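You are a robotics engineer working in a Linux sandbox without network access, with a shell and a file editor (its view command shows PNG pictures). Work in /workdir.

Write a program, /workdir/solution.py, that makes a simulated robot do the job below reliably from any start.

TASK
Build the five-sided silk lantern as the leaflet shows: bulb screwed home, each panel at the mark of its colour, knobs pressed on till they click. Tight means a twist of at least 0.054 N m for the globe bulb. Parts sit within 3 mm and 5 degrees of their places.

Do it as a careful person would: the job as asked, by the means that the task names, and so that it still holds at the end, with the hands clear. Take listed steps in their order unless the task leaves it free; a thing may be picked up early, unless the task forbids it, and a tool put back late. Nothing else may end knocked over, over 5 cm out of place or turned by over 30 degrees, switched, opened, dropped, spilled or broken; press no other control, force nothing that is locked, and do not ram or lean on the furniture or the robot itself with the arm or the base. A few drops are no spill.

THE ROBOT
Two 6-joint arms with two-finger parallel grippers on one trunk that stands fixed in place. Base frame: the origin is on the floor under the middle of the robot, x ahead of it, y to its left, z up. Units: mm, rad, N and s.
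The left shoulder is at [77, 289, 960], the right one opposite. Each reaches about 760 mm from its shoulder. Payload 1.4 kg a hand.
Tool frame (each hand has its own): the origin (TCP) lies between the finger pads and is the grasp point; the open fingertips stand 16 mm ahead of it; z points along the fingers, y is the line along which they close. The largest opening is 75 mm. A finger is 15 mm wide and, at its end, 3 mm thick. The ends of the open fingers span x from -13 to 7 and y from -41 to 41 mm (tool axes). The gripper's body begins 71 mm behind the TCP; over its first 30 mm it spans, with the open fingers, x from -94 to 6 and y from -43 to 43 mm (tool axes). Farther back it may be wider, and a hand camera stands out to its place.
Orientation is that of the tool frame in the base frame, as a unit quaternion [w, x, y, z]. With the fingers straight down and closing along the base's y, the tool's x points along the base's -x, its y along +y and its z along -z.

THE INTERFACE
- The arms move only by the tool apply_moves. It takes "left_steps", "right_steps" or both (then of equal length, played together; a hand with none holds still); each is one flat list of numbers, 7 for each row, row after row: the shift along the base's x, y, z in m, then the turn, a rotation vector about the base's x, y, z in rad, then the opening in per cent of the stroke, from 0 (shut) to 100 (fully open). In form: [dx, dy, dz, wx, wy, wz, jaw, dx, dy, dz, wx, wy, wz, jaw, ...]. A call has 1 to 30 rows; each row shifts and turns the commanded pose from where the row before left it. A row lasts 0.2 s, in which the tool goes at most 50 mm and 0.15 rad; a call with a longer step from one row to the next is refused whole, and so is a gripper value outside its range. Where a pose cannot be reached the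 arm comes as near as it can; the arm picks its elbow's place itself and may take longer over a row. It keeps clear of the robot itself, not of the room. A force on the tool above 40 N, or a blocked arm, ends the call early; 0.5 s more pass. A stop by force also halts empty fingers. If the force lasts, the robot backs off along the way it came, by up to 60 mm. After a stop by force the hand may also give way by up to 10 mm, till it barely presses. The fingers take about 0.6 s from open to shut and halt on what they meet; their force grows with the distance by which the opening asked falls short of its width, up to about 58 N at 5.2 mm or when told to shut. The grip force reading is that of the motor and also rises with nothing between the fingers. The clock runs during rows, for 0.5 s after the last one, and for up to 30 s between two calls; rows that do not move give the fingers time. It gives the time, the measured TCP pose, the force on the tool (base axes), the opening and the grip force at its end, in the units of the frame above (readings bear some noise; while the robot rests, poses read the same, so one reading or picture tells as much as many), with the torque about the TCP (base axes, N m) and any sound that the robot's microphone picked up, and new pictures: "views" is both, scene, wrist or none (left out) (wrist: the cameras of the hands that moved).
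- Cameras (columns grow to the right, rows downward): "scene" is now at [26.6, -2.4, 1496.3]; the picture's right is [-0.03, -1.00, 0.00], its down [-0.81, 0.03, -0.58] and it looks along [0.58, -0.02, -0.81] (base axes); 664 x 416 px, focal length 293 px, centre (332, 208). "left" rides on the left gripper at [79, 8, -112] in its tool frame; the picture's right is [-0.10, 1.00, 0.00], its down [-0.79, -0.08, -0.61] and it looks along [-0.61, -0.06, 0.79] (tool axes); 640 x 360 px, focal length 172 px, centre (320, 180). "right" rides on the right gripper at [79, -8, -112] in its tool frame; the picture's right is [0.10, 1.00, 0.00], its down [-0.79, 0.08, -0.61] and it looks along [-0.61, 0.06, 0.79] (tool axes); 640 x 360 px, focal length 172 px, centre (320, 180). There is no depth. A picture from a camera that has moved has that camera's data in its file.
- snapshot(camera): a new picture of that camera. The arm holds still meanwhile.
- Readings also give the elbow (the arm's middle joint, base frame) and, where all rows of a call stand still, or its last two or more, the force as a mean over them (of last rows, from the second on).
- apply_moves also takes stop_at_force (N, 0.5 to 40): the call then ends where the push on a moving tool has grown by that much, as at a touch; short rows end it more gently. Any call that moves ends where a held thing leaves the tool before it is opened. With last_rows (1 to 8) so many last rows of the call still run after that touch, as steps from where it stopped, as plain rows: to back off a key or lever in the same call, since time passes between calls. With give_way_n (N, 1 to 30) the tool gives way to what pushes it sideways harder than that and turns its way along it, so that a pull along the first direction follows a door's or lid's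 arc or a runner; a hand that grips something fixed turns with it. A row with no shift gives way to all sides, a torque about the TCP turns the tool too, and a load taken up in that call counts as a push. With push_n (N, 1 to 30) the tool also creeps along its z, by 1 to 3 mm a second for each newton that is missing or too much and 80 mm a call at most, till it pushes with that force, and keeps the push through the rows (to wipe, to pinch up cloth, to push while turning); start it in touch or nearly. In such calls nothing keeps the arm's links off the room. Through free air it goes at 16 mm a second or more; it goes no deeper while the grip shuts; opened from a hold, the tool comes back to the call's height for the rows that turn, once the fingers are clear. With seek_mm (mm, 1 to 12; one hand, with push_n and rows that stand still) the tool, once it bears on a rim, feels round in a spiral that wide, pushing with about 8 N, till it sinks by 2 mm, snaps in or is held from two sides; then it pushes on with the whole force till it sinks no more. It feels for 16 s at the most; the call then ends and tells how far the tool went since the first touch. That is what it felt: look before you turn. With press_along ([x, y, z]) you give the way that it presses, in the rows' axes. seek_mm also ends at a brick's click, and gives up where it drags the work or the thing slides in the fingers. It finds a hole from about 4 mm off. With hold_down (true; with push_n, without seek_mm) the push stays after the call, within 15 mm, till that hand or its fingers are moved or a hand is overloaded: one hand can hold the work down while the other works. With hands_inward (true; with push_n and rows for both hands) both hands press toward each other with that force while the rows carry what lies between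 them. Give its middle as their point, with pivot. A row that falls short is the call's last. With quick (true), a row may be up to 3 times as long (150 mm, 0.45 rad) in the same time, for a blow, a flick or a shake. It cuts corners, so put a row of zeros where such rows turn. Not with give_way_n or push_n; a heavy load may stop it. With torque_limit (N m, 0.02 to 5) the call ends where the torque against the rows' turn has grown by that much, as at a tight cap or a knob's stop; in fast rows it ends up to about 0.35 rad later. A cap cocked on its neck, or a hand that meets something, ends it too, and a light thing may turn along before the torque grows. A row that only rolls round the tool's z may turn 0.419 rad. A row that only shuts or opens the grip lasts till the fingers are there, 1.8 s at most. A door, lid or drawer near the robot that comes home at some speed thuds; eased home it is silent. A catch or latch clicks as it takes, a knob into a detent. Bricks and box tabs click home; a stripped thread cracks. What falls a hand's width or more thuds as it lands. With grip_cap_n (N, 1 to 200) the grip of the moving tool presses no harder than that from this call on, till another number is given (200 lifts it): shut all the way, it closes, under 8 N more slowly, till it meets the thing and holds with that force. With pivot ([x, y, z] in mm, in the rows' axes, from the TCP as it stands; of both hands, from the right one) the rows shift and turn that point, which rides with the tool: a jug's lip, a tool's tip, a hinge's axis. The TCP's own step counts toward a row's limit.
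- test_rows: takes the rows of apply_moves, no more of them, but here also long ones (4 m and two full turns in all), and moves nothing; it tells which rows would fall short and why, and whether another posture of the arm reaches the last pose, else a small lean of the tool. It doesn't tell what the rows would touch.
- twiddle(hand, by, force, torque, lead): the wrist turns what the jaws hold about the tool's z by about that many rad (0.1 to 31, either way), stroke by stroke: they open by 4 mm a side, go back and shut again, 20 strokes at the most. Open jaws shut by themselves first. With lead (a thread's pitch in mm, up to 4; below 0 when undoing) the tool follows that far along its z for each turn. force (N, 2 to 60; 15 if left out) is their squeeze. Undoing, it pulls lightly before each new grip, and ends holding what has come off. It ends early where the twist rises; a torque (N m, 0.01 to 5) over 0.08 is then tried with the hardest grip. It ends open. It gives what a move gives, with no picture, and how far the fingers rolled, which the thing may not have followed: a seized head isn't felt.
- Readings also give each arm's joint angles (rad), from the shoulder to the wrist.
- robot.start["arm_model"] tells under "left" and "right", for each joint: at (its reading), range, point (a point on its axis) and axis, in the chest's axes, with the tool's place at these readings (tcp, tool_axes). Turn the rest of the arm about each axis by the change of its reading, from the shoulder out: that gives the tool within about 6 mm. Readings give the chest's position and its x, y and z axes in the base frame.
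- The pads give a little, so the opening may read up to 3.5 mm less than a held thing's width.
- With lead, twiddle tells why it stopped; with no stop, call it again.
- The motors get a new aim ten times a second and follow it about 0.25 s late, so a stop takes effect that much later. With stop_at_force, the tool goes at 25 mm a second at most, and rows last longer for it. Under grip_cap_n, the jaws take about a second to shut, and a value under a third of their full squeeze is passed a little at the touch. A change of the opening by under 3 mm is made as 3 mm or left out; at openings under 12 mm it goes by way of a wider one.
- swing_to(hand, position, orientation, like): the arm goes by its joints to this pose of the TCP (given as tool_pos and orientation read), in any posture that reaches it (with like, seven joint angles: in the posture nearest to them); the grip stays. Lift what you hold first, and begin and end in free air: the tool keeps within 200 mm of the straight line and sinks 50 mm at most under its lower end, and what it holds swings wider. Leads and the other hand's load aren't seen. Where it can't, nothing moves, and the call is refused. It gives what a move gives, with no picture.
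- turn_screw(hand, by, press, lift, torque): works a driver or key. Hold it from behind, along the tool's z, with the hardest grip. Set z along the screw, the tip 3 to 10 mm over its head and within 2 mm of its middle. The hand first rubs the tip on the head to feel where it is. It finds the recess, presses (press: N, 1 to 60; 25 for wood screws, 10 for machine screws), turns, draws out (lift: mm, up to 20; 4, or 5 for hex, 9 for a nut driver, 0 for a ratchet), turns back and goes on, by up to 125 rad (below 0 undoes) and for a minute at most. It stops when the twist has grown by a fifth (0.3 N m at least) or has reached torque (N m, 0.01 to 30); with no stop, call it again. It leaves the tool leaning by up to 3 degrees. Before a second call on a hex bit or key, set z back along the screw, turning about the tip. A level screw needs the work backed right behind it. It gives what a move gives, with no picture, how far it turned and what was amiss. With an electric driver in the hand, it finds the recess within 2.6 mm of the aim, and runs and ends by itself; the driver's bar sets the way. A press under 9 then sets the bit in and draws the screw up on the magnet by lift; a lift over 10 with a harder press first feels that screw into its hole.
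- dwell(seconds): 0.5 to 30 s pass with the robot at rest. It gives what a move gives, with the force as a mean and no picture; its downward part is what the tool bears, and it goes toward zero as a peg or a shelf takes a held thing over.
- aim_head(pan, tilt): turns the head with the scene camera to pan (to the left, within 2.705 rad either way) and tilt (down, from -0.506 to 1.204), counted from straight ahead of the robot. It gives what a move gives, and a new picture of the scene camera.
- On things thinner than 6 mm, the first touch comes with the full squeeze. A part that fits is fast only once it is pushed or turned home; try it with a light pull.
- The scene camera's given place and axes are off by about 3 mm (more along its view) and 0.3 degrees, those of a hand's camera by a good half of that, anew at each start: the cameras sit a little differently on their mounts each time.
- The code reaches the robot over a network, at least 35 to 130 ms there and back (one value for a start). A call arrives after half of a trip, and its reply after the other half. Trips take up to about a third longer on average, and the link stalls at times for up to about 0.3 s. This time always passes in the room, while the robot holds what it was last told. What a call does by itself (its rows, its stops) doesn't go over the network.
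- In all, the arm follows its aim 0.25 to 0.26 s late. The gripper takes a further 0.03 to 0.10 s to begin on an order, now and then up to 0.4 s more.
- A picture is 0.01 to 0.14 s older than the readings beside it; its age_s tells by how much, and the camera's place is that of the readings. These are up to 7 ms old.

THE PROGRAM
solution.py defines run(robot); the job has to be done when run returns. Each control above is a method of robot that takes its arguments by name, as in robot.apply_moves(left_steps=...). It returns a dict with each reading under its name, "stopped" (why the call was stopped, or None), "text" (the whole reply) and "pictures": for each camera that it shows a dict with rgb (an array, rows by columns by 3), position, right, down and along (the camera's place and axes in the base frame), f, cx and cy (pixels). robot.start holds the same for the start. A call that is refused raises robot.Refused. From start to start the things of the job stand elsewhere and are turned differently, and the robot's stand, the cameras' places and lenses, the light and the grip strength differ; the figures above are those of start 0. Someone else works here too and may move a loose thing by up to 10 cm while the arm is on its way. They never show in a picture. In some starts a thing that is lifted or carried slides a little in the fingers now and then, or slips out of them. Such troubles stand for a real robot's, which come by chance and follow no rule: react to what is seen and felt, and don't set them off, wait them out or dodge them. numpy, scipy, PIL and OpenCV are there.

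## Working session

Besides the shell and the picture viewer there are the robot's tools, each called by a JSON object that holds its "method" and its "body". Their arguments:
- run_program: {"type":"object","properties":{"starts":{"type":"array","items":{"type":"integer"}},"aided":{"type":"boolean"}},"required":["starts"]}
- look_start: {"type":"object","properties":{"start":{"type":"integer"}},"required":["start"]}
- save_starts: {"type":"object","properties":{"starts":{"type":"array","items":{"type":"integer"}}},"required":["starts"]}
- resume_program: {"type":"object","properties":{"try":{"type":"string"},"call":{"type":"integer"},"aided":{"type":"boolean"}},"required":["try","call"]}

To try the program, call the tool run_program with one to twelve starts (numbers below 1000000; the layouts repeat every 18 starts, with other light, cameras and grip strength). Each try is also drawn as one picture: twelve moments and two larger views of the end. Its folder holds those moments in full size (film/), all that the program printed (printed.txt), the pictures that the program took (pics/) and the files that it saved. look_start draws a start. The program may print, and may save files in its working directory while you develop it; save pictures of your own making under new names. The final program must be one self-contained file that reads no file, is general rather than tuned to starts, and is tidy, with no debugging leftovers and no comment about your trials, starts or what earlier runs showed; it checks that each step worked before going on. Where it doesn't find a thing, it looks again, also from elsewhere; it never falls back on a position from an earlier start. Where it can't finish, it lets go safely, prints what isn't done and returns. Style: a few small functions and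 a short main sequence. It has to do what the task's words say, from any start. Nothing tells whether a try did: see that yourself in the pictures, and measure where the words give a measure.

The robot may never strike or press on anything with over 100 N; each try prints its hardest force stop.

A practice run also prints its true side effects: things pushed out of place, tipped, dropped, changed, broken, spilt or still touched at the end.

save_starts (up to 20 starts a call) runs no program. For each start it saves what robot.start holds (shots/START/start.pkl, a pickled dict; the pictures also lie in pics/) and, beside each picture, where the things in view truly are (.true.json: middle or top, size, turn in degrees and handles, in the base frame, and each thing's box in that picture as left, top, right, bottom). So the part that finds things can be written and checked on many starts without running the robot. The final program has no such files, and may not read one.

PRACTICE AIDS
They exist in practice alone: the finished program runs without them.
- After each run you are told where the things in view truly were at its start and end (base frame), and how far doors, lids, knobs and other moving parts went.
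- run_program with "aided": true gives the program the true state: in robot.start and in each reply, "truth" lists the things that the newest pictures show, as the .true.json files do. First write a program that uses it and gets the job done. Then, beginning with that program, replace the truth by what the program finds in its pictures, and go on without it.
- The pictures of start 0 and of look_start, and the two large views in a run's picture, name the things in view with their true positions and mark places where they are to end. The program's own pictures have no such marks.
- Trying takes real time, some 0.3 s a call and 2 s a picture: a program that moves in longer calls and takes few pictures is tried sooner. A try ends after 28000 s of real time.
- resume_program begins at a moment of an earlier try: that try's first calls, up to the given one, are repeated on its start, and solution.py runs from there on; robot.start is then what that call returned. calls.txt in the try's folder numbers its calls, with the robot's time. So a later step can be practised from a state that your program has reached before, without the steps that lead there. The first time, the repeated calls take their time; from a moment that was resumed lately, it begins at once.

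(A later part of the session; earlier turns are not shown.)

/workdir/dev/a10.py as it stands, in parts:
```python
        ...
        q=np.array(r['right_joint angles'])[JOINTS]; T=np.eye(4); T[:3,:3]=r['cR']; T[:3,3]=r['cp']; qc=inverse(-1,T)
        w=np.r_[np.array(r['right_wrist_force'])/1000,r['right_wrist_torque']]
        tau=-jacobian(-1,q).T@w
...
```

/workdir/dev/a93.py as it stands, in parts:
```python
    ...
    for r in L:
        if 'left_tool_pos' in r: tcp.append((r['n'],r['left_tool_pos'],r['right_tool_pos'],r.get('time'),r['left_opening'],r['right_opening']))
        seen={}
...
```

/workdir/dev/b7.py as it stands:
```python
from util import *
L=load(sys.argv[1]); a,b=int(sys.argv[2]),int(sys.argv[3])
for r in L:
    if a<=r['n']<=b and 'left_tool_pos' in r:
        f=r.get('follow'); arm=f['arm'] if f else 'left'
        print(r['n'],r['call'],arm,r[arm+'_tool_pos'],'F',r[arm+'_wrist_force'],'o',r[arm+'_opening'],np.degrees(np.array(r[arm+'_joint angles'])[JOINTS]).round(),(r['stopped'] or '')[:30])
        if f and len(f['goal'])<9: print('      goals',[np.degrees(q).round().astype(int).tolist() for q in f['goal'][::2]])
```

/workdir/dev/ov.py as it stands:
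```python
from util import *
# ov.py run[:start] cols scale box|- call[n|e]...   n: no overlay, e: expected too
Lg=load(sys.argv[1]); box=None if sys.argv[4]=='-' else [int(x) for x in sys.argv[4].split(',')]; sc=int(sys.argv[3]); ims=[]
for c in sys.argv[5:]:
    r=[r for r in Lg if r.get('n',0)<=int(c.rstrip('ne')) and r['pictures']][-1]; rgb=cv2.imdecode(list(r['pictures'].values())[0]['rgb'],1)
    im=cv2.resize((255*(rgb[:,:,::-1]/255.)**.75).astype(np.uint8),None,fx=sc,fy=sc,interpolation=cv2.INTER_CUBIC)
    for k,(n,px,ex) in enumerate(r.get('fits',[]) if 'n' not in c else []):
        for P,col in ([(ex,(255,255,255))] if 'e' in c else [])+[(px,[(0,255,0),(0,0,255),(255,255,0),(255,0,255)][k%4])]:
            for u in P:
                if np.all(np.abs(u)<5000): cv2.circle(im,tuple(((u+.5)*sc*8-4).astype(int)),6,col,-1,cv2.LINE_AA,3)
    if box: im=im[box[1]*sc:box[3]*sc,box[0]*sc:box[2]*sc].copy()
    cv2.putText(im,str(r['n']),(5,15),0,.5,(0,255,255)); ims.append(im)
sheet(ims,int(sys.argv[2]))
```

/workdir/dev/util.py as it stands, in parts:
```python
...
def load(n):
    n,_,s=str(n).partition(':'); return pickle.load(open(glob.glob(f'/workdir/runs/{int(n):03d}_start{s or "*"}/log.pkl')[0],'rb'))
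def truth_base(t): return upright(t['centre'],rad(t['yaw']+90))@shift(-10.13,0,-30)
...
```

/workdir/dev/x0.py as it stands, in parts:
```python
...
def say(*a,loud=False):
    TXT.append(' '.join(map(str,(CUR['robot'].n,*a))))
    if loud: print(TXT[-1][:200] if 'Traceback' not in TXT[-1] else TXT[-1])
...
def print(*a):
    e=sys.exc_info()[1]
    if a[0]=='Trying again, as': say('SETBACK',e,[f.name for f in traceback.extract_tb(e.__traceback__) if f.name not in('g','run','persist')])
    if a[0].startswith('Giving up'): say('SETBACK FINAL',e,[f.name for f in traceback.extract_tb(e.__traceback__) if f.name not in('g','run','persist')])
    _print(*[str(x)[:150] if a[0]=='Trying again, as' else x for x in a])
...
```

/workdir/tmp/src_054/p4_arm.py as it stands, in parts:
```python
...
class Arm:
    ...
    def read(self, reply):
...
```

```bash
cd /workdir/dev; cat > a95.py <<'E'
from util import *
L=load(sys.argv[1]); a,b=int(sys.argv[2]),int(sys.argv[3]); keys=sys.argv[4:]
for r in L:
    if a<=r['n']<=b and r.get('truth') and r['pictures']:
        B=[t for t in r['truth'] if 'base' in t['name']]
        if B: B0=truth_base(B[0])
        print(r['n'],list(r['pictures'])[0],'; '.join('%s %s y%d t%s'%(t['name'].split()[0 if 'panel' in t['name'] else -1],np.array(t['centre']).astype(int),t['yaw'],t.get('tilt')) for t in r['truth'] if any(k in t['name'] for k in keys) and (t['centre'][2]>800 or 'post' not in keys[0] and 'knob' not in keys[0])))
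E
python a95.py 54:90 776 836 knob ring post
```

```text
776 left post [480 -94 832] y17 t0; post [413 -43 832] y89 t0; post [ 453 -175  832] y-55 t0; post [343 -92 832] y161 t0; post [ 368 -173  832] y-127 t0; ring [ 416 -122  890] y-145 t0
778 left post [480 -94 832] y17 t0; post [413 -43 832] y89 t0; post [ 453 -175  832] y-55 t0; post [343 -92 832] y161 t0; post [ 368 -173  832] y-127 t0; ring [ 416 -122  890] y-145 t0; knob [ 363 -178  938] y-178 t0
783 left post [480 -95 832] y17 t0; post [413 -43 832] y89 t0; post [ 453 -175  832] y-55 t0; post [343 -92 832] y161 t0; post [ 369 -174  832] y-127 t1; ring [ 417 -123  890] y-144 t0; knob [ 367 -165  910] y-177 t2
807 left post [480 -94 832] y17 t0; post [413 -44 832] y89 t0; post [ 453 -175  832] y-55 t0; post [343 -92 832] y161 t0; post [ 368 -173  832] y-127 t0; ring [ 417 -123  890] y-145 t0; knob [ 362 -163  905] y-177 t0
810 right post [480 -94 832] y17 t0; post [413 -44 832] y89 t0; post [ 453 -175  832] y-55 t0; post [343 -92 832] y161 t0; post [ 368 -173  832] y-127 t0; ring [ 417 -123  890] y-145 t0; knob [ 362 -163  905] y-177 t0
813 right post [480 -94 832] y17 t0; post [413 -44 832] y89 t0; post [ 453 -175  832] y-55 t0; post [343 -92 832] y161 t0; post [ 368 -173  832] y-127 t0; ring [ 417 -123  890] y-145 t0; knob [ 362 -163  905] y-177 t0
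819 right post [480 -95 836] y16 t1; post [413 -43 835] y88 t1; post [ 451 -174  839] y-55 t1; post [343 -90 837] y160 t2; post [ 365 -171  840] y-128 t3; ring [ 414 -121  896] y-147 t2; knob [ 354 -160  914] y177 t1
821 right post [ 514 -131  811] y9 t10; post [436 -71 846] y84 t10; post [ 497 -219  818] y-52 t16; post [ 361 -110  856] y155 t10; post [ 377 -192  870] y-135 t9; ring [ 432 -140  917] y-152 t11; knob [ 369 -172  944] y175 t3
827 right post [434 -72 846] y81 t1; post [ 357 -109  846] y155 t1; post [ 370 -196  846] y-140 t1; ring [ 425 -153  904] y-154 t0; knob [ 367 -169  925] y176 t4
831 scene post [434 -72 846] y81 t1; post [ 357 -109  846] y155 t1; post [ 370 -196  846] y-140 t1; ring [ 425 -153  904] y-154 t0; knob [ 210 -466  982] y-105 t2
832 right post [434 -72 846] y81 t1; post [ 357 -109  846] y155 t1; post [ 370 -196  846] y-140 t1; ring [ 425 -153  904] y-154 t0; knob [ 208 -465  982] y-105 t2
834 right post [434 -72 846] y81 t1; post [ 357 -109  846] y155 t1; post [ 370 -196  846] y-140 t1; ring [ 425 -153  904] y-154 t0; knob [ 369 -173  947] y11 t2
836 scene post [434 -72 846] y81 t1; post [ 357 -109  846] y155 t1; post [ 370 -196  846] y-140 t1; ring [ 425 -153  904] y-154 t0; knob [ 211 -465  983] y-105 t3
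```

```bash
cd /workdir/dev; cat > a98.py <<'E'
import glob,re,numpy as np,collections
D=collections.defaultdict(list)
for f in sorted(glob.glob('../runs/05*_start*/say.txt')):
    L=open(f).read().split('\n'); kind=None; last=None; dips=[]
    for i,l in enumerate(L):
        m=re.match(r'(\d+) (TAKE|HOLDING) (?:\w+ )?(knob|post|panel|ring|bulb) ',l)
        if m: kind=m[3]; last=None
        v=[float(x) for x in re.findall(r'-?\d+\.\d',l)]
        if re.match(r'\d+ +settle ',l): dips=[]; st=v
        if re.match(r'\d+ +dip ',l): dips.append(v)
        if re.match(r'\d+ +glide ',l): last=v
        if re.match(r'\d+ +bear ',l) and last and kind and len(dips)>1:
            D[kind].append((np.hypot(*last[:2]),np.hypot(*dips[0][:2]),np.hypot(*dips[1][:2]),last[2],st[2],f.split('/')[2],l.split()[0])); last=None
for k,R in D.items():
    A=np.array([r[:5] for r in R]); print(k,len(R)); 
    for j,n in enumerate(['end','dip1','dip2','height','h settle']): print('  ',n,np.percentile(A[:,j],[0,2,50,90,98,100]).round(1))
    print('  ',[(r[5],r[6],round(r[0],1)) for r in sorted(R,reverse=True)[:4]])
E
python a98.py; cat > a99.py <<'E'
from util import *
L=load('54:80')
for r in L:
    if 411<=r['n']<=416: print(r['n'],r['text'][:100].replace('\n',' | '),r.get('right_tool_pos'),r.get('right_wrist_force'))
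E
python a99.py;  awk '$1>=425 && $1<=445' ../runs/054_start80/say.txt | cut -c1-140; python b7.py 54:80 412 419;python ov.py 54:80 3 1 - 406 421 426
```

```text
bulb 36
   end [0.3 0.3 1.  2.5 4.6 7. ]
   dip1 [0.3 0.4 1.3 2.2 2.6 2.8]
   dip2 [0.1 0.4 1.2 2.8 5.  7.5]
   height [-1.5 -0.3  1.4  2.5  3.   3.1]
   h settle [ 7.5  8.2 14.2 16.6 18.5 20.4]
   [('054_start88', '92', np.float64(7.0)), ('054_start84', '109', np.float64(3.6)), ('052_start44', '155', np.float64(2.7)), ('053_start63', '96', np.float64(2.5))]
post 168
   end [0.1 0.1 0.6 1.2 1.5 2.7]
   dip1 [0.  0.1 0.7 1.4 2.1 2.2]
   dip2 [0.1 0.2 0.9 1.6 2.1 3.1]
   height [-1.3 -0.8  0.8  1.8  3.   4.6]
   h settle [10.9 13.3 18.5 21.2 22.5 23.5]
   [('052_start44', '293', np.float64(2.7)), ('050_start4', '257', np.float64(2.5)), ('054_start90', '369', np.float64(1.7)), ('052_start44', '388', np.float64(1.5))]
panel 158
   end [0.1 0.2 1.1 2.2 2.8 3.2]
   dip1 [0.  0.1 1.  1.9 2.5 3.1]
   dip2 [0.6 1.1 2.6 3.7 4.3 5.2]
   height [-1.5 -1.1  1.4  2.5  3.8  8.9]
   h settle [109.5 111.4 115.6 118.2 119.5 120.5]
   [('053_start60', '413', np.float64(3.2)), ('050_start4', '576', np.float64(3.2)), ('050_start4', '400', np.float64(3.0)), ('053_start55', '496', np.float64(2.8))]
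ring 31
   end [0.  0.1 0.8 1.3 2.2 2.8]
   dip1 [0.4 0.4 1.5 2.3 2.6 3. ]
   dip2 [0.9 0.9 2.2 3.1 3.8 3.8]
   height [-2.7 -2.5  0.   1.1  1.3  1.3]
   h settle [17.4 17.9 20.1 21.3 22.2 22.3]
   [('054_start90', '668', np.float64(2.8)), ('053_start63', '520', np.float64(1.7)), ('053_start55', '529', np.float64(1.3)), ('054_start89', '576', np.float64(1.3))]
knob 144
   end [0.  0.1 0.9 1.9 2.6 6.5]
   dip1 [0.  0.1 0.7 1.5 2.3 7.1]
   dip2 [0.1 0.1 1.1 2.2 3.4 7.6]
   height [-2.1 -1.   1.6  2.7  4.1  4.6]
   h settle [ 5.1  6.8 11.8 14.8 16.8 21.3]
   [('054_start90', '797', np.float64(6.5)), ('054_start72', '1026', np.float64(3.5)), ('053_start63', '627', np.float64(3.3)), ('053_start64', '722', np.float64(2.5))]
411 time: 710.2 | left_tool_pos: [223.8, 465.5, 1000.0] | left_orientation: [-0.018, 0.014, 1.0, 0.003] | left [307.3, -94.0, 968.4] [-0.2, -0.4, -0.4]
412 time: 712.2 | left_tool_pos: [223.8, 465.5, 1000.0] | left_orientation: [-0.018, 0.014, 1.0, 0.003] | left [305.3, -95.7, 937.1] [1.1, 0.9, -0.1]
413 time: 714.2 | left_tool_pos: [223.8, 465.5, 1000.0] | left_orientation: [-0.018, 0.014, 1.0, 0.003] | left [304.8, -96.2, 906.6] [0.5, -0.4, 1.2]
414 time: 716.1 | left_tool_pos: [223.8, 465.5, 1000.0] | left_orientation: [-0.018, 0.014, 1.0, 0.003] | left [304.7, -96.3, 886.9] [-1.4, -1.0, 7.7]
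415 time: 718.4 | left_tool_pos: [224.0, 465.4, 1000.0] | left_orientation: [-0.018, 0.015, 1.0, 0.003] | left [305.4, -95.2, 869.3] [-0.2, -0.3, 5.1]
416 time: 719.2 | left_tool_pos: [224.0, 465.4, 1000.0] | left_orientation: [-0.018, 0.015, 1.0, 0.003] | left [305.4, -95.0, 869.7] [0.4, -0.1, 1.7]
425    glide [-0.2 -0.7 117.0 0.1 0.3 -0.3] F [1.7 -1.1 0.6] o 3.0
426     r see base 597/0.65 [0.2 0.4 0.2 -0.0 -0.1 -0.1] 
426    aimed [-0.8 -1.0 116.9 0.2 0.3 -0.2] F [1.7 -1.1 0.6] o 3.0
428    settle [1.5 -0.2 116.8 0.0 -0.1 -0.1] F [1.7 -1.0 0.5] o 3.0
429    dip [-0.4 0.6 108.5 0.4 1.4 -0.1] F [0.2 -1.1 -0.2] o 3.0
430    dip [-2.4 1.2 101.0 0.8 2.8 -0.1] F [-0.1 0.0 -0.2] o 3.0
431    glide [-1.1 0.9 69.5 0.2 0.5 0.0] F [1.6 -0.7 1.1] o 3.0
432    glide [0.6 0.4 39.6 0.1 0.2 0.0] F [-0.5 1.3 0.4] o 3.0
433    glide [0.3 0.1 9.4 -0.1 -0.2 0.2] F [0.6 0.4 2.5] o 3.0
434    glide [0.4 0.0 1.5 -0.0 0.1 0.1] F [-0.1 -0.1 7.2] o 3.0
435    bear [0.2 0.3 1.3 0.0 0.2 0.1] F [-0.6 0.7 8.5] o 3.0
436    bear [0.4 0.0 1.6 -0.0 0.1 0.1] F [0.2 0.3 6.1] o 3.0
439     r see base 597/0.64 [-0.1 1.3 -1.2 0.1 -0.0 0.1] 
439     r see yellow panel 15/1.00 [-0.0 -0.1 -0.0 0.1 -0.0 0.3] 
439    truth yellow [-57.5 -1.0 89.0] y91 t0;
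440 CHECKPOINT s11
440 TAKE blue panel right cost 0.6 lean 20 20 [311.0 -392.4 746.4]
442     r see panel rack 258/0.67 [-5.8 -1.6 -2.1 0.1 1.0 0.6] 
442     r see blue panel 25/0.37 [-0.8 1.1 -0.1 -2.9 -0.1 -0.6] BAD
444     r see panel rack 251/0.66 [-0.7 0.4 -0.4 -0.1 0.4 -0.2] 
444     r see blue panel 20/0.30 [-1.2 1.9 -0.0 -1.7 -0.1 -0.3] BAD
412 apply_moves right [305.3, -95.7, 937.1] F [1.1, 0.9, -0.1] o 3.0 [ 40.  12. 100.  59.  86. -18.] 
      goals [[40, 14, 92, 68, 86, -18], [40, 13, 96, 64, 86, -18], [40, 12, 99, 60, 86, -18]]
413 apply_moves right [304.8, -96.2, 906.6] F [0.5, -0.4, 1.2] o 3.0 [ 40.  13. 106.  52.  86. -18.] 
      goals [[40, 12, 101, 58, 86, -18], [40, 12, 103, 55, 86, -18], [40, 13, 105, 53, 86, -18]]
414 apply_moves right [304.7, -96.3, 886.9] F [-1.4, -1.0, 7.7] o 3.0 [ 40.  14. 110.  47.  86. -18.] 
      goals [[40, 13, 107, 51, 86, -18], [40, 14, 109, 48, 86, -18], [40, 14, 110, 46, 86, -18]]
415 apply_moves right [305.4, -95.2, 869.3] F [-0.2, -0.3, 5.1] o 3.3 [ 40.  15. 112.  43.  86. -17.] stopped in row 9 (right hand):
      goals [[40, 14, 110, 47, 86, -18], [40, 14, 111, 45, 86, -18], [40, 15, 111, 44, 86, -18], [40, 16, 112, 43, 86, -18]]
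416 swing_to left [224.0, 465.4, 1000.0] F [0.9, 0.2, -0.4] o 53.5 [-37.  -0. 101.  81.  92. -39.] 
417 swing_to left [224.0, 465.4, 1000.0] F [-0.6, 0.6, 0.9] o 53.5 [-37.  -0. 101.  81.  92. -39.] 
418 apply_moves left [224.0, 465.4, 1000.0] F [-0.7, 0.1, -0.4] o 53.5 [-37.  -0. 101.  81.  92. -39.] 
419 apply_moves right [307.0, -96.3, 985.0] F [-1.5, -1.3, -1.3] o 3.0 [ 40.  11.  91.  69.  86. -18.] 
```

```bash
cd /workdir/dev; python b7.py 54:72 20 50 | grep -v goals | cut -c1-130; python a95.py 54:72 16 130 base | cut -c1-60 | tr '\n' ';'; echo; awk '$1>=14 && $1<=60' ../runs/054_start90/say.txt | cut -c1-120; python - <<'E'
from util import *
for s in (72,90,74,77,88):
    L=load('54:%d'%s); print(s,max(r.get('right_grip_force',0) for r in L[:60]))
E
grep -m8 "spot" ../runs/054_start88/say.txt
```

```text
20 apply_moves right [541.6, -53.5, 793.3] F [-3.3, -1.8, 0.4] o 56.1 [27. 69. 38. 57. 87. -4.] 
21 apply_moves right [538.5, -54.4, 793.1] F [-2.2, -2.8, 0.7] o 56.1 [27. 69. 38. 58. 87. -4.] 
22 apply_moves right [539.5, -53.6, 794.0] F [-3.7, -1.2, -0.1] o 56.1 [27. 70. 37. 58. 87. -4.] 
23 apply_moves right [539.4, -53.4, 794.1] F [-1.9, -2.0, 0.7] o 56.1 [27. 69. 38. 58. 87. -4.] 
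24 apply_moves right [539.4, -53.3, 794.1] F [-3.0, -1.2, -0.1] o 56.1 [27. 69. 38. 58. 87. -4.] 
25 apply_moves left [221.2, 469.9, 994.0] F [0.4, 0.6, -0.9] o 75.0 [-40.  -1. 103.  78.  90. -37.] 
26 apply_moves right [454.2, -82.3, 801.0] F [6.9, 3.7, -4.6] o 27.3 [30. 38. 96. 24. 98. 23.] 
28 apply_moves right [445.1, -83.6, 811.3] F [1.2, 1.1, -0.7] o 0.0 [ 30.  36.  97.  27. 100.  33.] stopped in row 7 (right hand):
29 swing_to left [221.2, 469.5, 993.7] F [0.0, -0.5, 0.2] o 75.0 [-40.  -1. 103.  78.  90. -37.] 
30 swing_to left [221.2, 469.5, 993.7] F [-0.5, -0.4, 0.2] o 75.0 [-40.  -1. 103.  78.  90. -37.] 
31 apply_moves left [221.2, 469.5, 993.7] F [0.3, -1.1, -0.1] o 75.0 [-40.  -1. 103.  78.  90. -37.] 
32 apply_moves right [398.1, -101.9, 841.8] F [1.2, 1.6, 0.1] o 12.1 [ 31.  29.  99.  42. 103.  45.] 
33 apply_moves right [473.4, -85.1, 844.7] F [-3.5, -1.3, 0.1] o 56.1 [ 27.  57.  50.  69.  86. -14.] 
35 apply_moves right [463.6, -86.4, 827.1] F [2.3, 2.0, 0.1] o 56.1 [ 28.  55.  58.  64.  86. -12.] 
36 apply_moves right [466.0, -82.9, 826.6] F [2.4, 0.5, -0.5] o 56.1 [ 28.  55.  58.  63.  86. -12.] 
38 apply_moves right [470.0, -79.5, 797.9] F [0.0, -0.3, 1.0] o 56.1 [ 28.  58.  60.  58.  86. -12.] 
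39 apply_moves right [465.7, -81.1, 796.1] F [-0.4, -1.6, 0.2] o 56.1 [ 28.  58.  60.  58.  87. -12.] 
40 apply_moves right [465.4, -80.7, 796.1] F [-2.0, -0.9, 1.4] o 56.1 [ 28.  58.  60.  58.  87. -12.] 
41 apply_moves right [468.8, -80.7, 795.8] F [0.8, 0.1, 1.1] o 56.1 [ 28.  58.  60.  58.  87. -12.] 
42 apply_moves right [469.0, -81.7, 795.6] F [0.2, 0.1, 0.5] o 56.1 [ 28.  58.  60.  58.  87. -12.] 
43 apply_moves left [221.2, 469.6, 993.8] F [-0.2, 0.4, 0.6] o 75.0 [-40.  -1. 103.  78.  90. -37.] 
44 apply_moves left [221.2, 469.6, 993.8] F [-1.0, -0.3, -0.2] o 75.0 [-40.  -1. 103.  78.  90. -37.] 
45 apply_moves right [457.8, -92.1, 806.2] F [7.1, 1.6, -2.2] o 27.9 [25. 43. 84. 47. 99. 82.] 
47 apply_moves right [456.0, -92.0, 805.8] F [8.9, 0.2, -0.9] o 28.2 [26. 41. 88. 43. 99. 81.] 
49 apply_moves right [417.1, -88.1, 808.2] F [0.9, 0.6, -0.1] o 0.0 [28. 38. 92. 46. 97. 80.] stopped in row 8 (right hand):
50 swing_to left [221.3, 469.5, 993.8] F [-0.6, -0.5, -0.6] o 75.0 [-40.  -1. 103.  78.  90. -37.] 
16 right base [547 -46 770] y-94 t0;19 right base [547 -46 770] y-94 t0;27 right base [476 -75 770] y-97 t0;34 right base [476 -75 770] y-97 t0;37 right base [476 -75 770] y-97 t0;46 right base [472 -96 770] y-126 t0;48 right base [472 -97 770] y-126 t0;55 right base [472 -97 770] y-126 t0;57 right base [472 -97 770] y-126 t0;63 right base [451 -99 770] y174 t0;65 right base [ 451 -105  770] y169 t0;72 right base [ 448 -114  770] y159 t0;76 scene base [ 448 -114  770] y159 t0;78 right base [ 448 -114  770] y159 t0;80 right base [ 448 -114  770] y159 t0;82 right base [ 448 -114  770] y159 t0;87 right base [ 434 -109  770] y125 t0;89 right base [ 434 -109  770] y125 t0;96 right base [ 434 -109  770] y125 t0;99 right base [ 434 -109  770] y125 t0;107 right base [ 422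 -105  770] y97 t0;109 right base [ 414 -102  770] y78 t0;111 right base [ 414 -102  770] y77 t0;113 right base [ 414 -102  770] y77 t0;117 right base [ 414 -102  770] y77 t0;119 right base [ 414 -102  770] y77 t0;122 right base [ 414 -102  770] y77 t0;129 right base [ 414 -102  770] y77 t0;
14 CHECKPOINT s2
14 ['blue', 'red', 'yellow', 'green', 'purple'] ['yellow panel', 'blue panel', 'green panel', 'red panel', 'purple panel
14   work place [416.0 -124.0 740.0] [-129.4 -74.2 -0.3 0.0 0.0 19.6] [1.2 1.1 0.4 0.4 0.5]
16     r see base 339/0.89 [2.3 0.4 1.0 0.1 -0.4 -0.2] 
20     r see base 335/0.89 [-1.1 2.7 0.2 0.1 0.0 0.2] 
27     r see base 203/0.65 [-0.6 3.9 -2.4 -0.6 0.2 -18.4] 
29     r see base 264/0.86 [-0.1 -0.5 -1.0 -0.1 0.5 -0.4] 
31     r see base 264/0.86 [-0.5 -0.1 -1.0 -0.3 0.4 0.2] 
35     r see base 299/0.87 [0.2 1.7 0.5 0.4 -0.1 0.1] 
35     r see base 300/0.87 [0.0 -0.0 -0.4 0.1 0.3 -0.0] 
35    truth base [10.1 0.0 30.0] y-90 t0;
36 CHECKPOINT s3
36   slid off by [3.8 2.5 -0.0 -0.0 0.0 1.0] [1.3 1.1 0.4 0.4 0.5]
39   spot bulb [561.9 383.4 745.7] 0.57
39     l see bulb 47/0.84 [-0.1 2.1 -2.1 -0.0 0.2 -2.6] 
39   size_up [0.7 1.1 -0.0 -0.0 -0.0 -2.7]
39 TAKE bulb left cost 0.9 lean 33 50 [562.8 382.2 745.6]
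41     l see bulb 49/0.86 [0.2 -1.8 -0.3 -0.0 -0.0 -2.0] 
44     l see bulb 49/0.86 [0.9 0.7 0.8 -0.1 -0.2 -0.5] 
46   gripped 39.4 [-1.5 0.0 4.9 -0.0 -0.2 -0.0] F [-3.1 0.2 1.2]
48     l held bulb 48/0.59 [9.2 22.6 -32.2 2.6 -0.3 -3.5] 
50   witness at [-23.7 -204.4 120.7] lean 19
51     l see base 215/0.88 [2.1 -4.5 4.7 -0.6 -0.3 0.0] 
51     l held bulb 45/0.58 [-56.6 -10.4 -58.1 55.8 10.2 51.9] 
52     r see base 299/0.83 [-0.6 -5.5 -3.3 -0.7 0.2 -0.1] 
52     r held bulb 34/0.53 [-55.6 -11.1 -59.7 55.8 9.2 51.5] 
55    glide [0.1 0.2 15.3 -0.0 0.3 0.0] F [0.1 -0.4 0.8] o 39.4
56     l see base 204/0.87 [-2.2 -0.7 -1.8 0.1 0.1 -0.2] 
56     l held bulb 48/0.63 [-55.2 -8.5 -40.9 58.3 9.5 47.9] 
57     r see base 292/0.87 [1.1 -0.1 0.4 -0.0 -0.1 -0.1] 
57     r held bulb 39/0.65 [-54.1 -8.1 -42.0 59.2 11.9 46.8] 
57    aimed [0.5 2.2 17.0 0.6 0.4 -1.3] F [0.1 -0.4 0.8] o 39.4
72 57.9
90 58.3
74 51.4
77 53.3
88 55.5
5   spot base [417.9 -30.1 740.4] 0.64
5   spot ring [505.8 180.9 740.3] 0.78
5   spot panel rack [376.5 -309.3 740.6] 0.17
5   spot post rack [550.7 -341.6 740.8] 0.39
5   spot bulb [650.5 -326.7 746.3] 0.35
5   spot holder [462.5 388.1 740.1] 0.53
5   spot knob [392.7 192.6 740.2] 0.79
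5   spot knob [322.5 248.5 740.1] 0.76
```

```bash
cd /workdir/dev; cat > a100.py <<'E'
import glob,pickle,numpy as np
for f in sorted(glob.glob('../runs/05[34]_start*/log.pkl')):
    L=pickle.load(open(f,'rb')); o=[]
    for r in L[:130]:
        F=r.get('follow')
        if F and F['push']==-5: o.append('%.1f/%d'%(r[F['arm']+'_opening'],r[F['arm']+'_tool_pos'][2]))
    print(f.split('/')[2],*o)
E
python a100.py; python ov.py 54:88 1 3 100,120,560,330 5n
```

```text
053_start54 30.1/792 29.9/793 29.9/793
053_start55 32.3/795 30.1/799 29.8/801 31.7/794 31.4/795 31.4/795 31.0/795
053_start57 31.3/792 31.1/794
053_start58 29.6/800 29.3/801 28.9/802 28.9/802 30.4/804 30.4/804 30.0/805
053_start60 31.0/796 31.0/797 31.0/798
053_start61 31.8/799 31.5/800 31.1/801
053_start63 30.6/801 30.5/801 30.4/802 31.7/797 31.6/797 31.0/798 30.9/799 31.0/799 30.6/799 30.6/800
053_start64 30.4/803 30.2/803 30.0/804
053_start66 31.2/797 30.4/798 30.4/799 30.0/799 31.2/800 31.2/801 30.4/802 30.0/803 31.2/796 31.2/797 31.2/798
053_start67 32.0/795 31.4/797 31.4/797 31.4/797
053_start69 32.9/795 32.3/798 32.2/798
053_start71 31.4/804 30.0/807 29.5/809 29.3/810 32.1/796 32.1/796 32.1/797 33.5/792 33.5/791
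054_start72 27.3/801 0.0/811 27.9/806 28.2/805 0.0/808 29.4/802 28.5/803 0.0/808 29.1/805 28.5/805 0.0/806 29.4/801 29.1/803 29.8/802 29.8/802 32.5/793
054_start73 32.0/795 30.3/799 29.6/801
054_start74 30.7/801 28.6/805 28.1/806 28.1/808 31.7/794 30.7/795 30.5/796 30.2/797
054_start76 31.1/794 30.4/795 30.4/796 30.4/797
054_start77 31.3/794 30.9/795 30.6/796 30.6/797 32.0/794 32.0/795 31.3/795 30.9/795 32.0/794 31.3/794 31.3/794
054_start80 31.7/797 31.4/797 31.4/798 30.7/799 33.0/793 32.3/795 31.0/796 30.7/796 32.7/794 32.3/795 32.0/795 31.4/796
054_start83 31.1/797 30.8/798 30.8/798
054_start84 30.7/797 30.7/797 30.3/797 30.3/797 31.4/798 31.4/797 31.1/798 30.7/798 32.2/795 31.8/796
054_start86 31.8/796 30.4/798 30.4/798 32.9/792 32.9/792 32.5/793
054_start88 31.4/799 31.1/800 30.7/802 32.9/793 32.6/794 32.6/794
054_start89 31.0/800 30.6/801 30.6/802 30.2/803 31.9/800 31.7/801 31.5/802 31.4/802 31.9/798 31.4/799 31.4/799 31.2/800
054_start90 29.7/794 29.4/796 29.2/796
```

View /workdir/tmp/a.png

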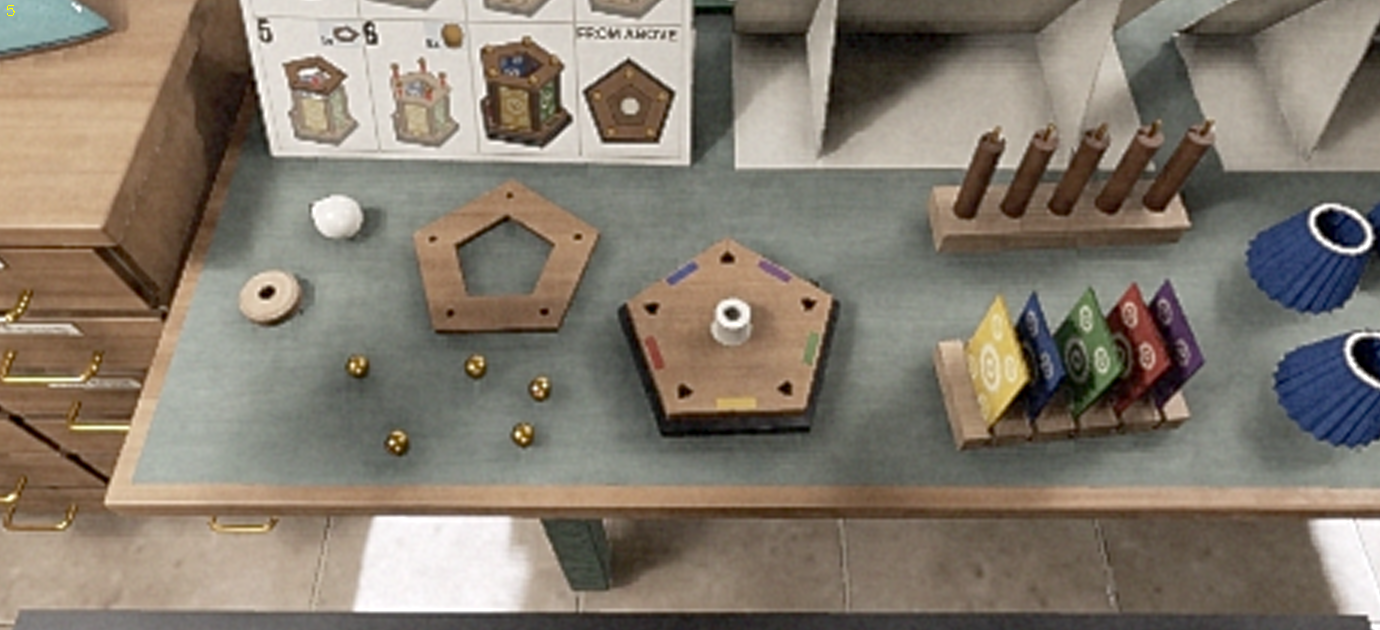

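```bash
cd /workdir; cat src/p2_vision.py; sed -n 1,58p src/p3_parts.py; cat dev/a33.py
```

```text
# ---------------------------------------------------------------- pictures

# Hue and its spread (degrees), then the ranges of saturation and brightness, all from log(RGB).
MATERIALS = {
    "wood": (61, 11, 0.27, 1.1, 3.7, 9.0),
    "walnut": (50, 13, 0.3, 1.4, 2.4, 4.3),
    "brass": (74, 10, 0.75, 9.0, 2.8, 9.0),
    "gold": (71, 12, 0.23, 9.0, 2.6, 9.0),
    "white": (0, 999, -1.0, 0.26, 4.85, 9.0),
    "ivory": (65, 18, -1.0, 0.36, 3.9, 9.0),
    "any": (0, 999, -1.0, 9.0, 0.0, 9.0),
    "black": (0, 999, -1.0, 1.2, 0.0, 4.45),
    "red": (30, 11, 0.6, 9.0, 2.6, 9.0),
    "yellow": (82, 8, 0.6, 9.0, 3.3, 9.0),
    "green": (135, 22, 0.3, 9.0, 2.6, 9.0),
    "blue": (255, 18, 0.35, 9.0, 2.4, 9.0),
    "purple": (303, 18, 0.35, 9.0, 2.4, 9.0),
}
COLOURS = ("red", "yellow", "green", "blue", "purple")
BLENDS = {"silk": dict.fromkeys(COLOURS, 1.0), "glass": {"white": 1.0, "ivory": 0.45},
          "pine": {"wood": 1.0, "walnut": 0.6}, "polish": {"brass": 1.0, "gold": 0.6}}
LAYER = {name: k for k, name in enumerate([*MATERIALS, *BLENDS])}


def within(value, low, high, soft):
    return np.clip(np.minimum(value - low, high - value) / soft + 0.5, 0, 1)


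def tones(rgb):
    r, g, b = np.moveaxis(np.log(rgb + 8), -1, 0)
    warm, sunny = r - g, (r + g - 2 * b) / math.sqrt(3)
    return np.degrees(np.arctan2(sunny, warm)), np.hypot(warm, sunny), (r + g + b) / 3


class Picture:
    """A camera picture with its pose and, for each material, a map of how much a pixel looks like it."""

    def __init__(self, data):
        self.rgb = np.asarray(data["rgb"], np.float32)
        self.focal, self.centre = data["f"], np.array([data["cx"], data["cy"]]) - 0.5
        self.pose = shift(*data["position"])
        self.pose[:3, :3] = Rotation.from_matrix(np.c_[data["right"], data["down"], data["along"]]).as_matrix()
        hue, saturation, brightness = tones(cv2.GaussianBlur(self.rgb, (0, 0), 0.5))
        maps = [np.exp(-0.5 * (wrapped(hue - h, 360) / spread) ** 2) * within(saturation, s0, s1, 0.16)
                * within(brightness, b0, b1, 0.8) for h, spread, s0, s1, b0, b1 in MATERIALS.values()]
        maps += [np.max([share * maps[LAYER[name]] for name, share in blend.items()], 0) for blend in BLENDS.values()]
        self.maps = np.array(maps, np.float32)
        self.maps[:, [0, -1]] = self.maps[:, :, [0, -1]] = 0

    @property
    def eye(self):
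        return self.pose[:3, 3]

    def pixels(self, points):
        local = (points - self.eye) @ self.pose[:3, :3]
        return local[..., :2] / np.maximum(local[..., 2:], 1.0) * self.focal + self.centre

    def on_level(self, pixel, z):
        ray = self.pose[:3, :3] @ np.r_[(pixel - self.centre) / self.focal, 1.0]
        return self.eye + ray * (z - self.eye[2]) / ray[2]

    def contains(self, pixels):
        return np.all((pixels > 3) & (pixels < np.array(self.rgb.shape[1::-1]) - 4), -1)

    def likeness(self, layer, pixels):
        height, width = self.maps.shape[1:]
        u, v = np.moveaxis(pixels + 0.5, -1, 0)
        return self.maps[layer, v.clip(0, height - 1).astype(int), u.clip(0, width - 1).astype(int)]

    def outward(self, points, tangents):
        """Pixels of edge points, and the edges' normals there, pointing away from the material."""
        pixels = self.pixels(points)
        along = unit(self.pixels(points + 0.1 * tangents) - pixels)
        return pixels, np.stack([-along[..., 1], along[..., 0]], -1)

    def find_edges(self, pixels, normals, layers, reach):
        """Offsets along the normals to the nearest steps out of each material, their quality, and how well they are lit."""
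        steps = np.arange(-reach - 2, reach + 2.01, 0.5)
        line = pixels[:, None] + steps[:, None] * normals[:, None]
        beside = (normals[:, ::-1] * [0.7, -0.7])[:, None]
        profile = sum(cv2.remap(self.rgb, (line + k * beside).astype(np.float32), None, cv2.INTER_CUBIC,
                                borderMode=cv2.BORDER_REPLICATE) for k in (-1, 0, 1)) / 3
        like = self.likeness(layers[:, None], line)
        slope = np.linalg.norm(profile[:, 2:] - profile[:, :-2], axis=2)
        before, peak, after = slope[:, 1:-3], slope[:, 2:-2], slope[:, 3:-1]
        quality = ((peak >= before) & (peak >= after) & (peak > 5)) * peak / (peak + 15) \
            * like[:, :-6] * (1.25 - like[:, 6:]) * np.exp(-0.5 * (steps[3:-3] / reach) ** 2)
        rows, best = np.arange(len(pixels)), quality.argmax(1)
        a, b, c = before[rows, best], peak[rows, best], after[rows, best]
        offsets = steps[3:-3][best] + 0.25 * (a - c) / np.minimum(a - 2 * b + c, -1e-6)
        return offsets, quality[rows, best], np.interp(profile.max((1, 2)), (25, 50), (0.15, 1))


# ---------------------------------------------------------------- shapes, and fitting them to pictures

def hidden(points, eye, solids):
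    """Which points have a convex solid between them and the eye."""
    mask = np.zeros(len(points), bool)
    for planes in solids:
        start = points @ planes[:, :3].T + planes[:, 3]
        rate = (eye - points) @ planes[:, :3].T
        cross = -start / np.where(np.abs(rate) < 1e-9, 1e-9, rate)
        enter = np.where(rate <= -1e-9, cross, 0).max(1)
        mask |= np.maximum(enter, 0) < np.where(rate > -1e-9, cross, 1).min(1)
    return mask


class Shape:
    """The edges that a thing shows, each with its material on the left, and the convex bodies that it is made of.

    A plain thing is of one material throughout, so that only its silhouette shows."""

    def __init__(self, plain=False):
        self.plain, self.edges, self.cones, self.balls, self.bodies, self.corners = plain, [], [], [], [], []

    def face(self, corners, material, step=3.0, cut_out=False, sides=None):
        """A flat face, counter-clockwise from outside; cut_out makes it a patch within that material."""
        corners = np.asarray(corners, float)
        normal = unit(np.cross(corners - corners.mean(0), np.roll(corners, -1, 0) - corners.mean(0)).sum(0))
        for k in range(len(corners)) if sides is None else sides:
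            a, b = corners[k], corners[(k + 1) % len(corners)]
            for part in np.linspace(0, 1, max(1, round(np.linalg.norm(b - a) / step)) + 2)[1:-1]:
                self.edges.append([*(a + part * (b - a)), *unit(a - b if cut_out else b - a), LAYER[material],
                                   self.plain, *normal])
        return self

    def prism(self, outline, height, material, step=3.0):
        low, high = np.asarray(outline, float), np.asarray(outline) + height * UP
        for k in range(len(low)):
            self.face([low[k - 1], low[k], high[k], high[k - 1]], material, step)
        return self.face(high, material, step).face(low[::-1], material, step).body(np.r_[low, high])

    def rim(self, z, radius, material, count=24):
        """The lower end of a cylinder's wall."""
        for x, y, _ in polygon(count, 1.0):
            self.edges.append([radius * x, radius * y, z, -y, x, 0, LAYER[material], self.plain, x, y, 0])
        return self

    def cone(self, low, high, material, step=3.0):
        """A wall turned about z, between two (height, radius) pairs."""
        slope = (high[1] - low[1]) / (high[0] - low[0])
        for z, r in np.linspace(low, high, round((high[0] - low[0]) / step) + 3)[1:-1]:
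            self.cones.append([z, r, slope, LAYER[material]])
        return self.turned(low, high)

    def ball(self, z, radius, material):
        self.balls.append((z * UP, radius, LAYER[material]))
        return self.turned(*[(z + radius * math.sin(a), radius * math.cos(a)) for a in np.linspace(-1.3, 1.3, 5)])

    def turned(self, *profile):
        return self.body(np.vstack([polygon(10, r, z) for z, r in profile]))

    def body(self, corners):
        self.bodies.append(np.unique(ConvexHull(corners).equations.round(5), axis=0))
        self.corners.extend(corners)
        return self

    def solids(self, pose, grow=0.0):
        """The bodies, each as its bounding planes."""
        back = inv(pose)
        return [planes @ back - [0, 0, 0, grow] for planes in self.bodies]

    def distance(self, pose, points):
        """How far the points are from the bodies at the least."""
        local = place(inv(pose), points)
        found = np.maximum(local - np.max(self.corners, 0), np.min(self.corners, 0) - local).max(-1)
        near = found < 70
        found[near] = np.maximum(found[near], np.min(
            [(local[near] @ planes[:, :3].T + planes[:, 3]).max(-1) for planes in self.bodies], 0))
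        return found

    def filling(self):
        """Points about a finger's width apart that fill the bodies."""
        ticks = [np.linspace(a, b, int((b - a) / 14) + 2) for a, b in zip(np.min(self.corners, 0), np.max(self.corners, 0))]
        points = box_corners(*ticks)
        return np.r_[points[self.distance(np.eye(4), points) < 4], self.corners[::3]]

    def outline(self, pose, eye, others=()):
        """Points, tangents and materials of the edges that can be seen from the eye."""
        local = place(inv(pose), eye)
        edges, parts = np.reshape(self.edges, (-1, 11)), [np.zeros((0, 7))]
        edges = edges[(unit(local - edges[:, :3]) * edges[:, 8:]).sum(1) > 0.1 * (1 - edges[:, 7]), :8]
        z, r, slope, layer = np.reshape(self.cones, (-1, 4)).T
        cosine = (r + slope * (local[2] - z)) / math.hypot(*local[:2])
        for angle in heading(local) + np.arccos(cosine.clip(-1, 1)) * [[-1], [1]]:
            normals = np.c_[np.cos(angle), np.sin(angle), -slope]
            points = np.c_[r[:, None] * normals[:, :2], z]
            parts.append(np.c_[points, unit(np.cross(local - points, normals)), layer][np.abs(cosine) < 1])
        for centre, radius, layer in self.balls:
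            sine = min(radius / np.linalg.norm(local - centre), 1.0)
            normals = polygon(round(9 * radius ** 0.5), math.sqrt(1 - sine ** 2), sine) @ along(local - centre)[:3, :3].T
            points = centre + radius * normals
            parts.append(np.c_[points, unit(np.cross(local - points, normals)), np.full(len(points), layer)])
        found = np.r_[edges, np.insert(np.vstack(parts), 7, self.plain, 1)]
        points, tangents = place(pose, found[:, :3]), found[:, 3:6] @ pose[:3, :3].T
        behind = points + 200 * found[:, 7:] * unit(points - eye)
        seen = ~hidden(behind, eye, self.solids(pose, -0.2)) & ~hidden(points, eye, others)
        return points[seen], tangents[seen], found[seen, 6].astype(int)


class Group:
    """Shapes that are fast to each other, each given with its pose in the group's frame."""

    def __init__(self, *members):
        self.members = list(members)

    def solids(self, pose, grow=0.0):
        return [solid for shape, at in self.members for solid in shape.solids(pose @ at, grow)]

    def distance(self, pose, points):
        return np.min([shape.distance(pose @ at, points) for shape, at in self.members], 0)

    def outline(self, pose, eye, others=()):
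        solids = [shape.solids(pose @ at, -0.3) for shape, at in self.members]
        parts = [shape.outline(pose @ at, eye, sum(solids[:k] + solids[k + 1:], list(others)))
                 for k, (shape, at) in enumerate(self.members)]
        return tuple(map(np.concatenate, zip(*parts)))


def scores(picture, outline, origin, twists, gaps):
    """How well an outline parts its materials from the rest, when nudged by each twist; gaps are in pixels."""
    points, tangents, layers = (values[::len(outline[0]) // 100 + 1] for values in outline)
    points = points + twists[:, None, :3] + np.cross(twists[:, None, 3:], points - origin)
    pixels, normals = picture.outward(points, tangents)
    normals *= np.resize(gaps, len(layers))[:, None]
    parted = picture.likeness(layers, pixels - normals) - picture.likeness(layers, pixels + normals)
    return parted.sum(1) / max(len(layers), 8)


def narrow(picture, others, shape, expected, covariance, random):
    """Draw poses from the covariance, and then ever closer round those that suit the picture best."""
    root, mean, scatter = np.linalg.cholesky(covariance), np.zeros(6), 1.3 * np.eye(6)
    outline = shape.outline(expected, picture.eye, others)
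    size = picture.focal / np.linalg.norm(picture.eye - expected[:3, 3])
    for widest in np.clip(size * np.array([9, 7, 5, 3, 2]), 2.5, 16):
        draws = mean + random.normal(size=(800, 6)) @ scatter.T
        merit = scores(picture, outline, expected[:3, 3], draws @ root.T, np.geomspace(2, widest, 3))
        best = draws[np.argsort(0.003 * (draws ** 2).sum(1) - merit)[:20]]
        mean, scatter = best[:8].mean(0), np.linalg.cholesky(np.cov(best.T) + 0.1 * scatter @ scatter.T)
    return nudged(expected, root @ best[0])


def locate(picture, others, shape, expected, covariance, enough=0.85, tries=6):
    """The best of some fits that start from the expected pose and from different searches."""
    random, task = np.random.default_rng(0), (picture, others, shape, expected, covariance)
    fits = [Fit(*task, reaches=(8, 6, 4, 3, 2, 1.5))]
    while len(fits) <= tries and not any(fit.share > enough for fit in fits):
        fits.append(Fit(*task, narrow(*task, random)))
    return max(fits, key=lambda fit: fit.count * fit.share)


def scan(picture, shape, cells, step, others=(), allowed=None):
    """The poses that suit the picture best, one for each cell: a pose that is shifted over a square of 100 mm."""
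    ticks = np.arange(-50, 50, step)
    twists = np.c_[box_corners(ticks, ticks, [0]), np.zeros((len(ticks) ** 2, 3))]
    found = []
    for cell in cells:
        free = twists[allowed(cell, twists[:, :3])] if allowed else twists
        if len(free):
            merit = scores(picture, shape.outline(cell, picture.eye, others), cell[:3, 3], free, (1.5, 0.4 * step))
            found.append((merit.max(), nudged(cell, free[merit.argmax()])))
    return [pose for _, pose in sorted(found, key=lambda pair: -pair[0])]


def spread(sigmas, about=np.eye(4), thing=None):
    """Covariance of a thing's twist from standard deviations (mm and degrees) along and about a frame's axes."""
    root = np.kron(np.eye(2), about[:3, :3]) * np.r_[sigmas[:3], np.radians(sigmas[3:])]
    if thing is not None:
        root[:3] += np.cross(root[3:].T, thing[:3, 3] - about[:3, 3]).T
    return root @ root.T


class Fit:
    """A shape's pose fitted to the edges in a picture, held near an expected pose; other solids may hide it in part.

    Glare and blur make all edges seem to lie a little in or out, which is a seventh unknown (in pixels)."""
    EDGE_NOISE, EDGE_BIAS = 0.5, 0.3

    def __init__(self, picture, others, shape, expected, covariance, start=None, reaches=(5, 4, 3, 2, 1.5)):
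        self.pose = expected if start is None else start
        prior = np.linalg.inv(block_diag(covariance, self.EDGE_BIAS ** 2))
        for reach in reaches:
            rows, gaps, quality, light = self.measure(picture, others, shape, reach)
            step, off = np.zeros(7), np.r_[twist_to(self.pose, expected), 0]
            for _ in range(5):
                misfit = gaps - rows @ step
                weights = (quality > 0.08) / (1 + (misfit / (0.3 * reach)) ** 2) ** 2 / self.EDGE_NOISE ** 2
                information = rows.T * weights @ rows + prior
                step = np.linalg.solve(information, rows.T @ (weights * gaps) + prior @ off)
            self.pose = nudged(self.pose, step[:6])
        self.covariance = np.linalg.inv(information)[:6, :6]
        self.information = np.linalg.inv(self.covariance) - prior[:6, :6]
        agree = (quality > 0.08) & (np.abs(misfit) < 0.6)
        self.count, self.share = agree.sum(), agree.sum() / max(np.maximum(light, agree).sum(), 14)
        self.good = self.share > (0.33 if self.count > 80 else 0.4)

    def measure(self, picture, others, shape, reach):
        points, tangents, layers = shape.outline(self.pose, picture.eye, others)
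        pixels, normals = picture.outward(points, tangents)
        keep = picture.contains(pixels)
        if not keep.any():
            return np.zeros((0, 7)), *np.zeros((3, 0))
        points, pixels, normals = points[keep], pixels[keep], normals[keep]
        depth = (points - picture.eye) @ picture.pose[:3, 2]
        pull = np.c_[normals * picture.focal, -((pixels - picture.centre) * normals).sum(1)] / depth[:, None]
        pull = pull @ picture.pose[:3, :3].T
        rows = np.c_[pull, np.cross(points - self.pose[:3, 3], pull), np.ones(len(pull))]
        return (rows, *picture.find_edges(pixels, normals, layers[keep], reach))


# ---------------------------------------------------------------- the parts (origins on their undersides)

TABLE, DECK, SOCKET_TOP, HOLE_RADIUS = 740.0, 34.2, 60.0, 72.2
POST_HEIGHT, PIN_LENGTH, TENON_LENGTH = 111.7, 18.2, 14.0
PANEL_HEIGHT, RING_HEIGHT, GLOBE_HEIGHT, KNOB_HEIGHT = 110.0, 10.0, 44.5, 10.2
BULB_CAUGHT, BULB_HOME = 51.5, 46.0
KEY = np.array([[-5.4, -6.3, 0], [1.0, -6.3, 0], [8.35, 0, 0], [1.0, 6.3, 0], [-5.4, 6.3, 0]])


def corner(k):
    return turn(2, k * FIFTH) @ shift(HOLE_RADIUS, 0, DECK)


def side(k):
    """Frame in the middle between posts k and k + 1, with x along the side."""
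    return turn(2, (k + 0.5) * FIFTH) @ shift(HOLE_RADIUS * math.cos(FIFTH / 2), 0, DECK) @ turn(2, math.pi / 2)


def base_shape():
    shape = Shape().face(polygon(5, 95.06, DECK), "wood")
    for k in range(5):
        shape.face([*polygon(5, 95.06, 16.3)[[k - 1, k]], DECK * UP + polygon(5, 95.06)[k]], "pine", sides=[0])
        shape.face(place(side(k), rectangle((-16, 16), (-16.6, -7.2))), "wood", cut_out=True, sides=(1, 2, 3))
        shape.face(place(corner(k), KEY), "wood", cut_out=True)
    shape.body(np.r_[polygon(5, 95.06), polygon(5, 95.06, DECK)]).body(np.r_[polygon(5, 106), polygon(5, 106, 16)])
    return shape.turned((DECK, 18.5), (SOCKET_TOP + 1, 16))


def post_shape():
    shape, tip = Shape().cone((0, 11.3), (POST_HEIGHT, 11.3), "walnut", 4).rim(0, 11.3, "walnut", 56), POST_HEIGHT + PIN_LENGTH - 2.9
    shape.cone((POST_HEIGHT, 2.9), (tip, 2.9), "brass", 2).rim(POST_HEIGHT, 2.9, "brass", 16).ball(tip, 2.9, "brass")
    for groove, lip in itertools.product((-126, 126), (-1, 1)):
        strip = [[11.3, 0, 0], [11.3, lip, 0], [11.3, lip, POST_HEIGHT], [11.3, 0, POST_HEIGHT]]
        shape.face(place(turn(2, rad(groove + 12.8 * lip)), strip[::lip]), "walnut", 8, sides=[3])
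    return shape.turned((-TENON_LENGTH, 6), (0, 6))


def ring_shape():
    shape = Shape()
    for hole in polygon(5, HOLE_RADIUS, RING_HEIGHT):
        shape.face(polygon(8, 3.9) + hole, "wood", cut_out=True)
    shape.plain = True
    for k in range(5):
        shape.prism(np.r_[polygon(5, 93.0)[[k - 1, k]], polygon(5, 50.2)[[k, k - 1]]], RING_HEIGHT, "pine")
    return shape


def bulb_shape(material):
    shape = Shape(plain=True).ball(GLOBE_HEIGHT, 20.5, material).cone((12.9, 9.8), (35, 17.8), material, 2.5)
    return shape.rim(12.9, 9.8, material).turned((1.3, 6.65), (12.9, 6.65))


def panel_rack_shape():
    shape = Shape().prism(rectangle((-46, 46), (-95.7, 95.7)), 23, "pine")
    for y, end in itertools.product(range(-72, 73, 36), spins(2)):
        shape.face(place(end, rectangle((36, 46), (y - 3, y + 3), 23)), "pine", cut_out=True, sides=(0, 2))
        shape.face(place(end, [[46, y - 3, 6], [46, y + 3, 6], [46, y + 3, 23], [46, y - 3, 23]]), "pine", cut_out=True, sides=(0, 1, 3))
    return shape
from util import *
import util
class Fake:
    Refused=Exception
    def __init__(s,f):
        s.L=pickle.load(open(f,'rb')); s.start=s.L[0]; s.r=next(r for r in s.L if r['call']=='aim_head')
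    def aim_head(s,**k): return s.r
def fake_room(f):
    room=Room(Fake(f)); room.parked={'left','right'}; return room
def saved_room(s):
    room=fake_room(f'/workdir/runs/021_start{s}/log.pkl'); d=pickle.load(open(f'/workdir/tmp/room{s}.pkl','rb')); room.leaflet=d['leaflet']; room.table=d['table']; room.furniture+=[Thing('leaflet',LEAFLET_STAND,room.leaflet),Thing("furniture", furniture_shape(), room.table)]; stock(room)
    for t,(n,P) in zip(room.things,d['things']):
        t.name,t.pose=n,P
        if n.endswith(' panel'): t.shape=PANELS[n.split()[0]]
    room.marks=d['marks']; return room
if __name__=='__main__':
  ims=[]; _bf=util.best_fit
  def bf(*a,**k):
    f=_bf(*a,**k); sh.append('%.2f'%(f[0])); return f
  util.best_fit=bf
  for s in map(int,sys.argv[2:]):
    room=fake_room(glob.glob(f'/workdir/runs/{int(sys.argv[1]):03d}_start{s}/log.pkl')[0]); t=time.time(); sh=[]; survey(room); T=room.robot.r['truth']
    room.leaflet=room.furniture[1].pose; pickle.dump(dict(leaflet=room.leaflet,table=room.table,things=[(t.name,t.pose) for t in room.things],marks=room.marks),open(f'/workdir/tmp/room{s}.pkl','wb'))
    out=[]
    for th in room.things:
        c={'base':[10.13,0,30],'ring':[0,0,5],'bulb':[0,0,32.5],'post':[0,0,58],'knob':[0,0,10]}.get(th.name,[0,0,55])
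        key=th.name.split()[0] if 'rack' not in th.name else 'xx'; tt=[x for x in T if key in x['name'] and (key!='bulb' or 'globe' in x['name'])]
        if tt and key not in('post','knob','ring'):
            d=min(np.linalg.norm(place(th.pose@r,np.array(c,float))[:2]-x['centre'][:2]) for x in tt for r in (spins(5) if key=='base' else spins(1))); out.append('%s%.0f'%(key[0:2],d))
    tb=truth_base([x for x in T if 'base' in x['name']][0]); k0=round((heading(tb[:3,0])-heading(room.base.pose[:3,0]))/FIFTH)
    print(s,' '.join(sh),'|',' '.join(out),''.join(room.marks[(k+k0)%5][0] for k in range(5)),'%.0fs'%(time.time()-t))
    p=Picture(room.robot.r['pictures']['scene']); c=p.pixels(place(room.leaflet,np.array([-180.,-200,0])))
    ims.append(overlay(p,[(th.shape,th.pose,room.solids(th)) for th in room.things],2,(c[0]-130,c[1]-70,c[0]+130,c[1]+90),rad=4))
  sheet(ims,3,'/workdir/tmp/a%s.png'%sys.argv[2])
```

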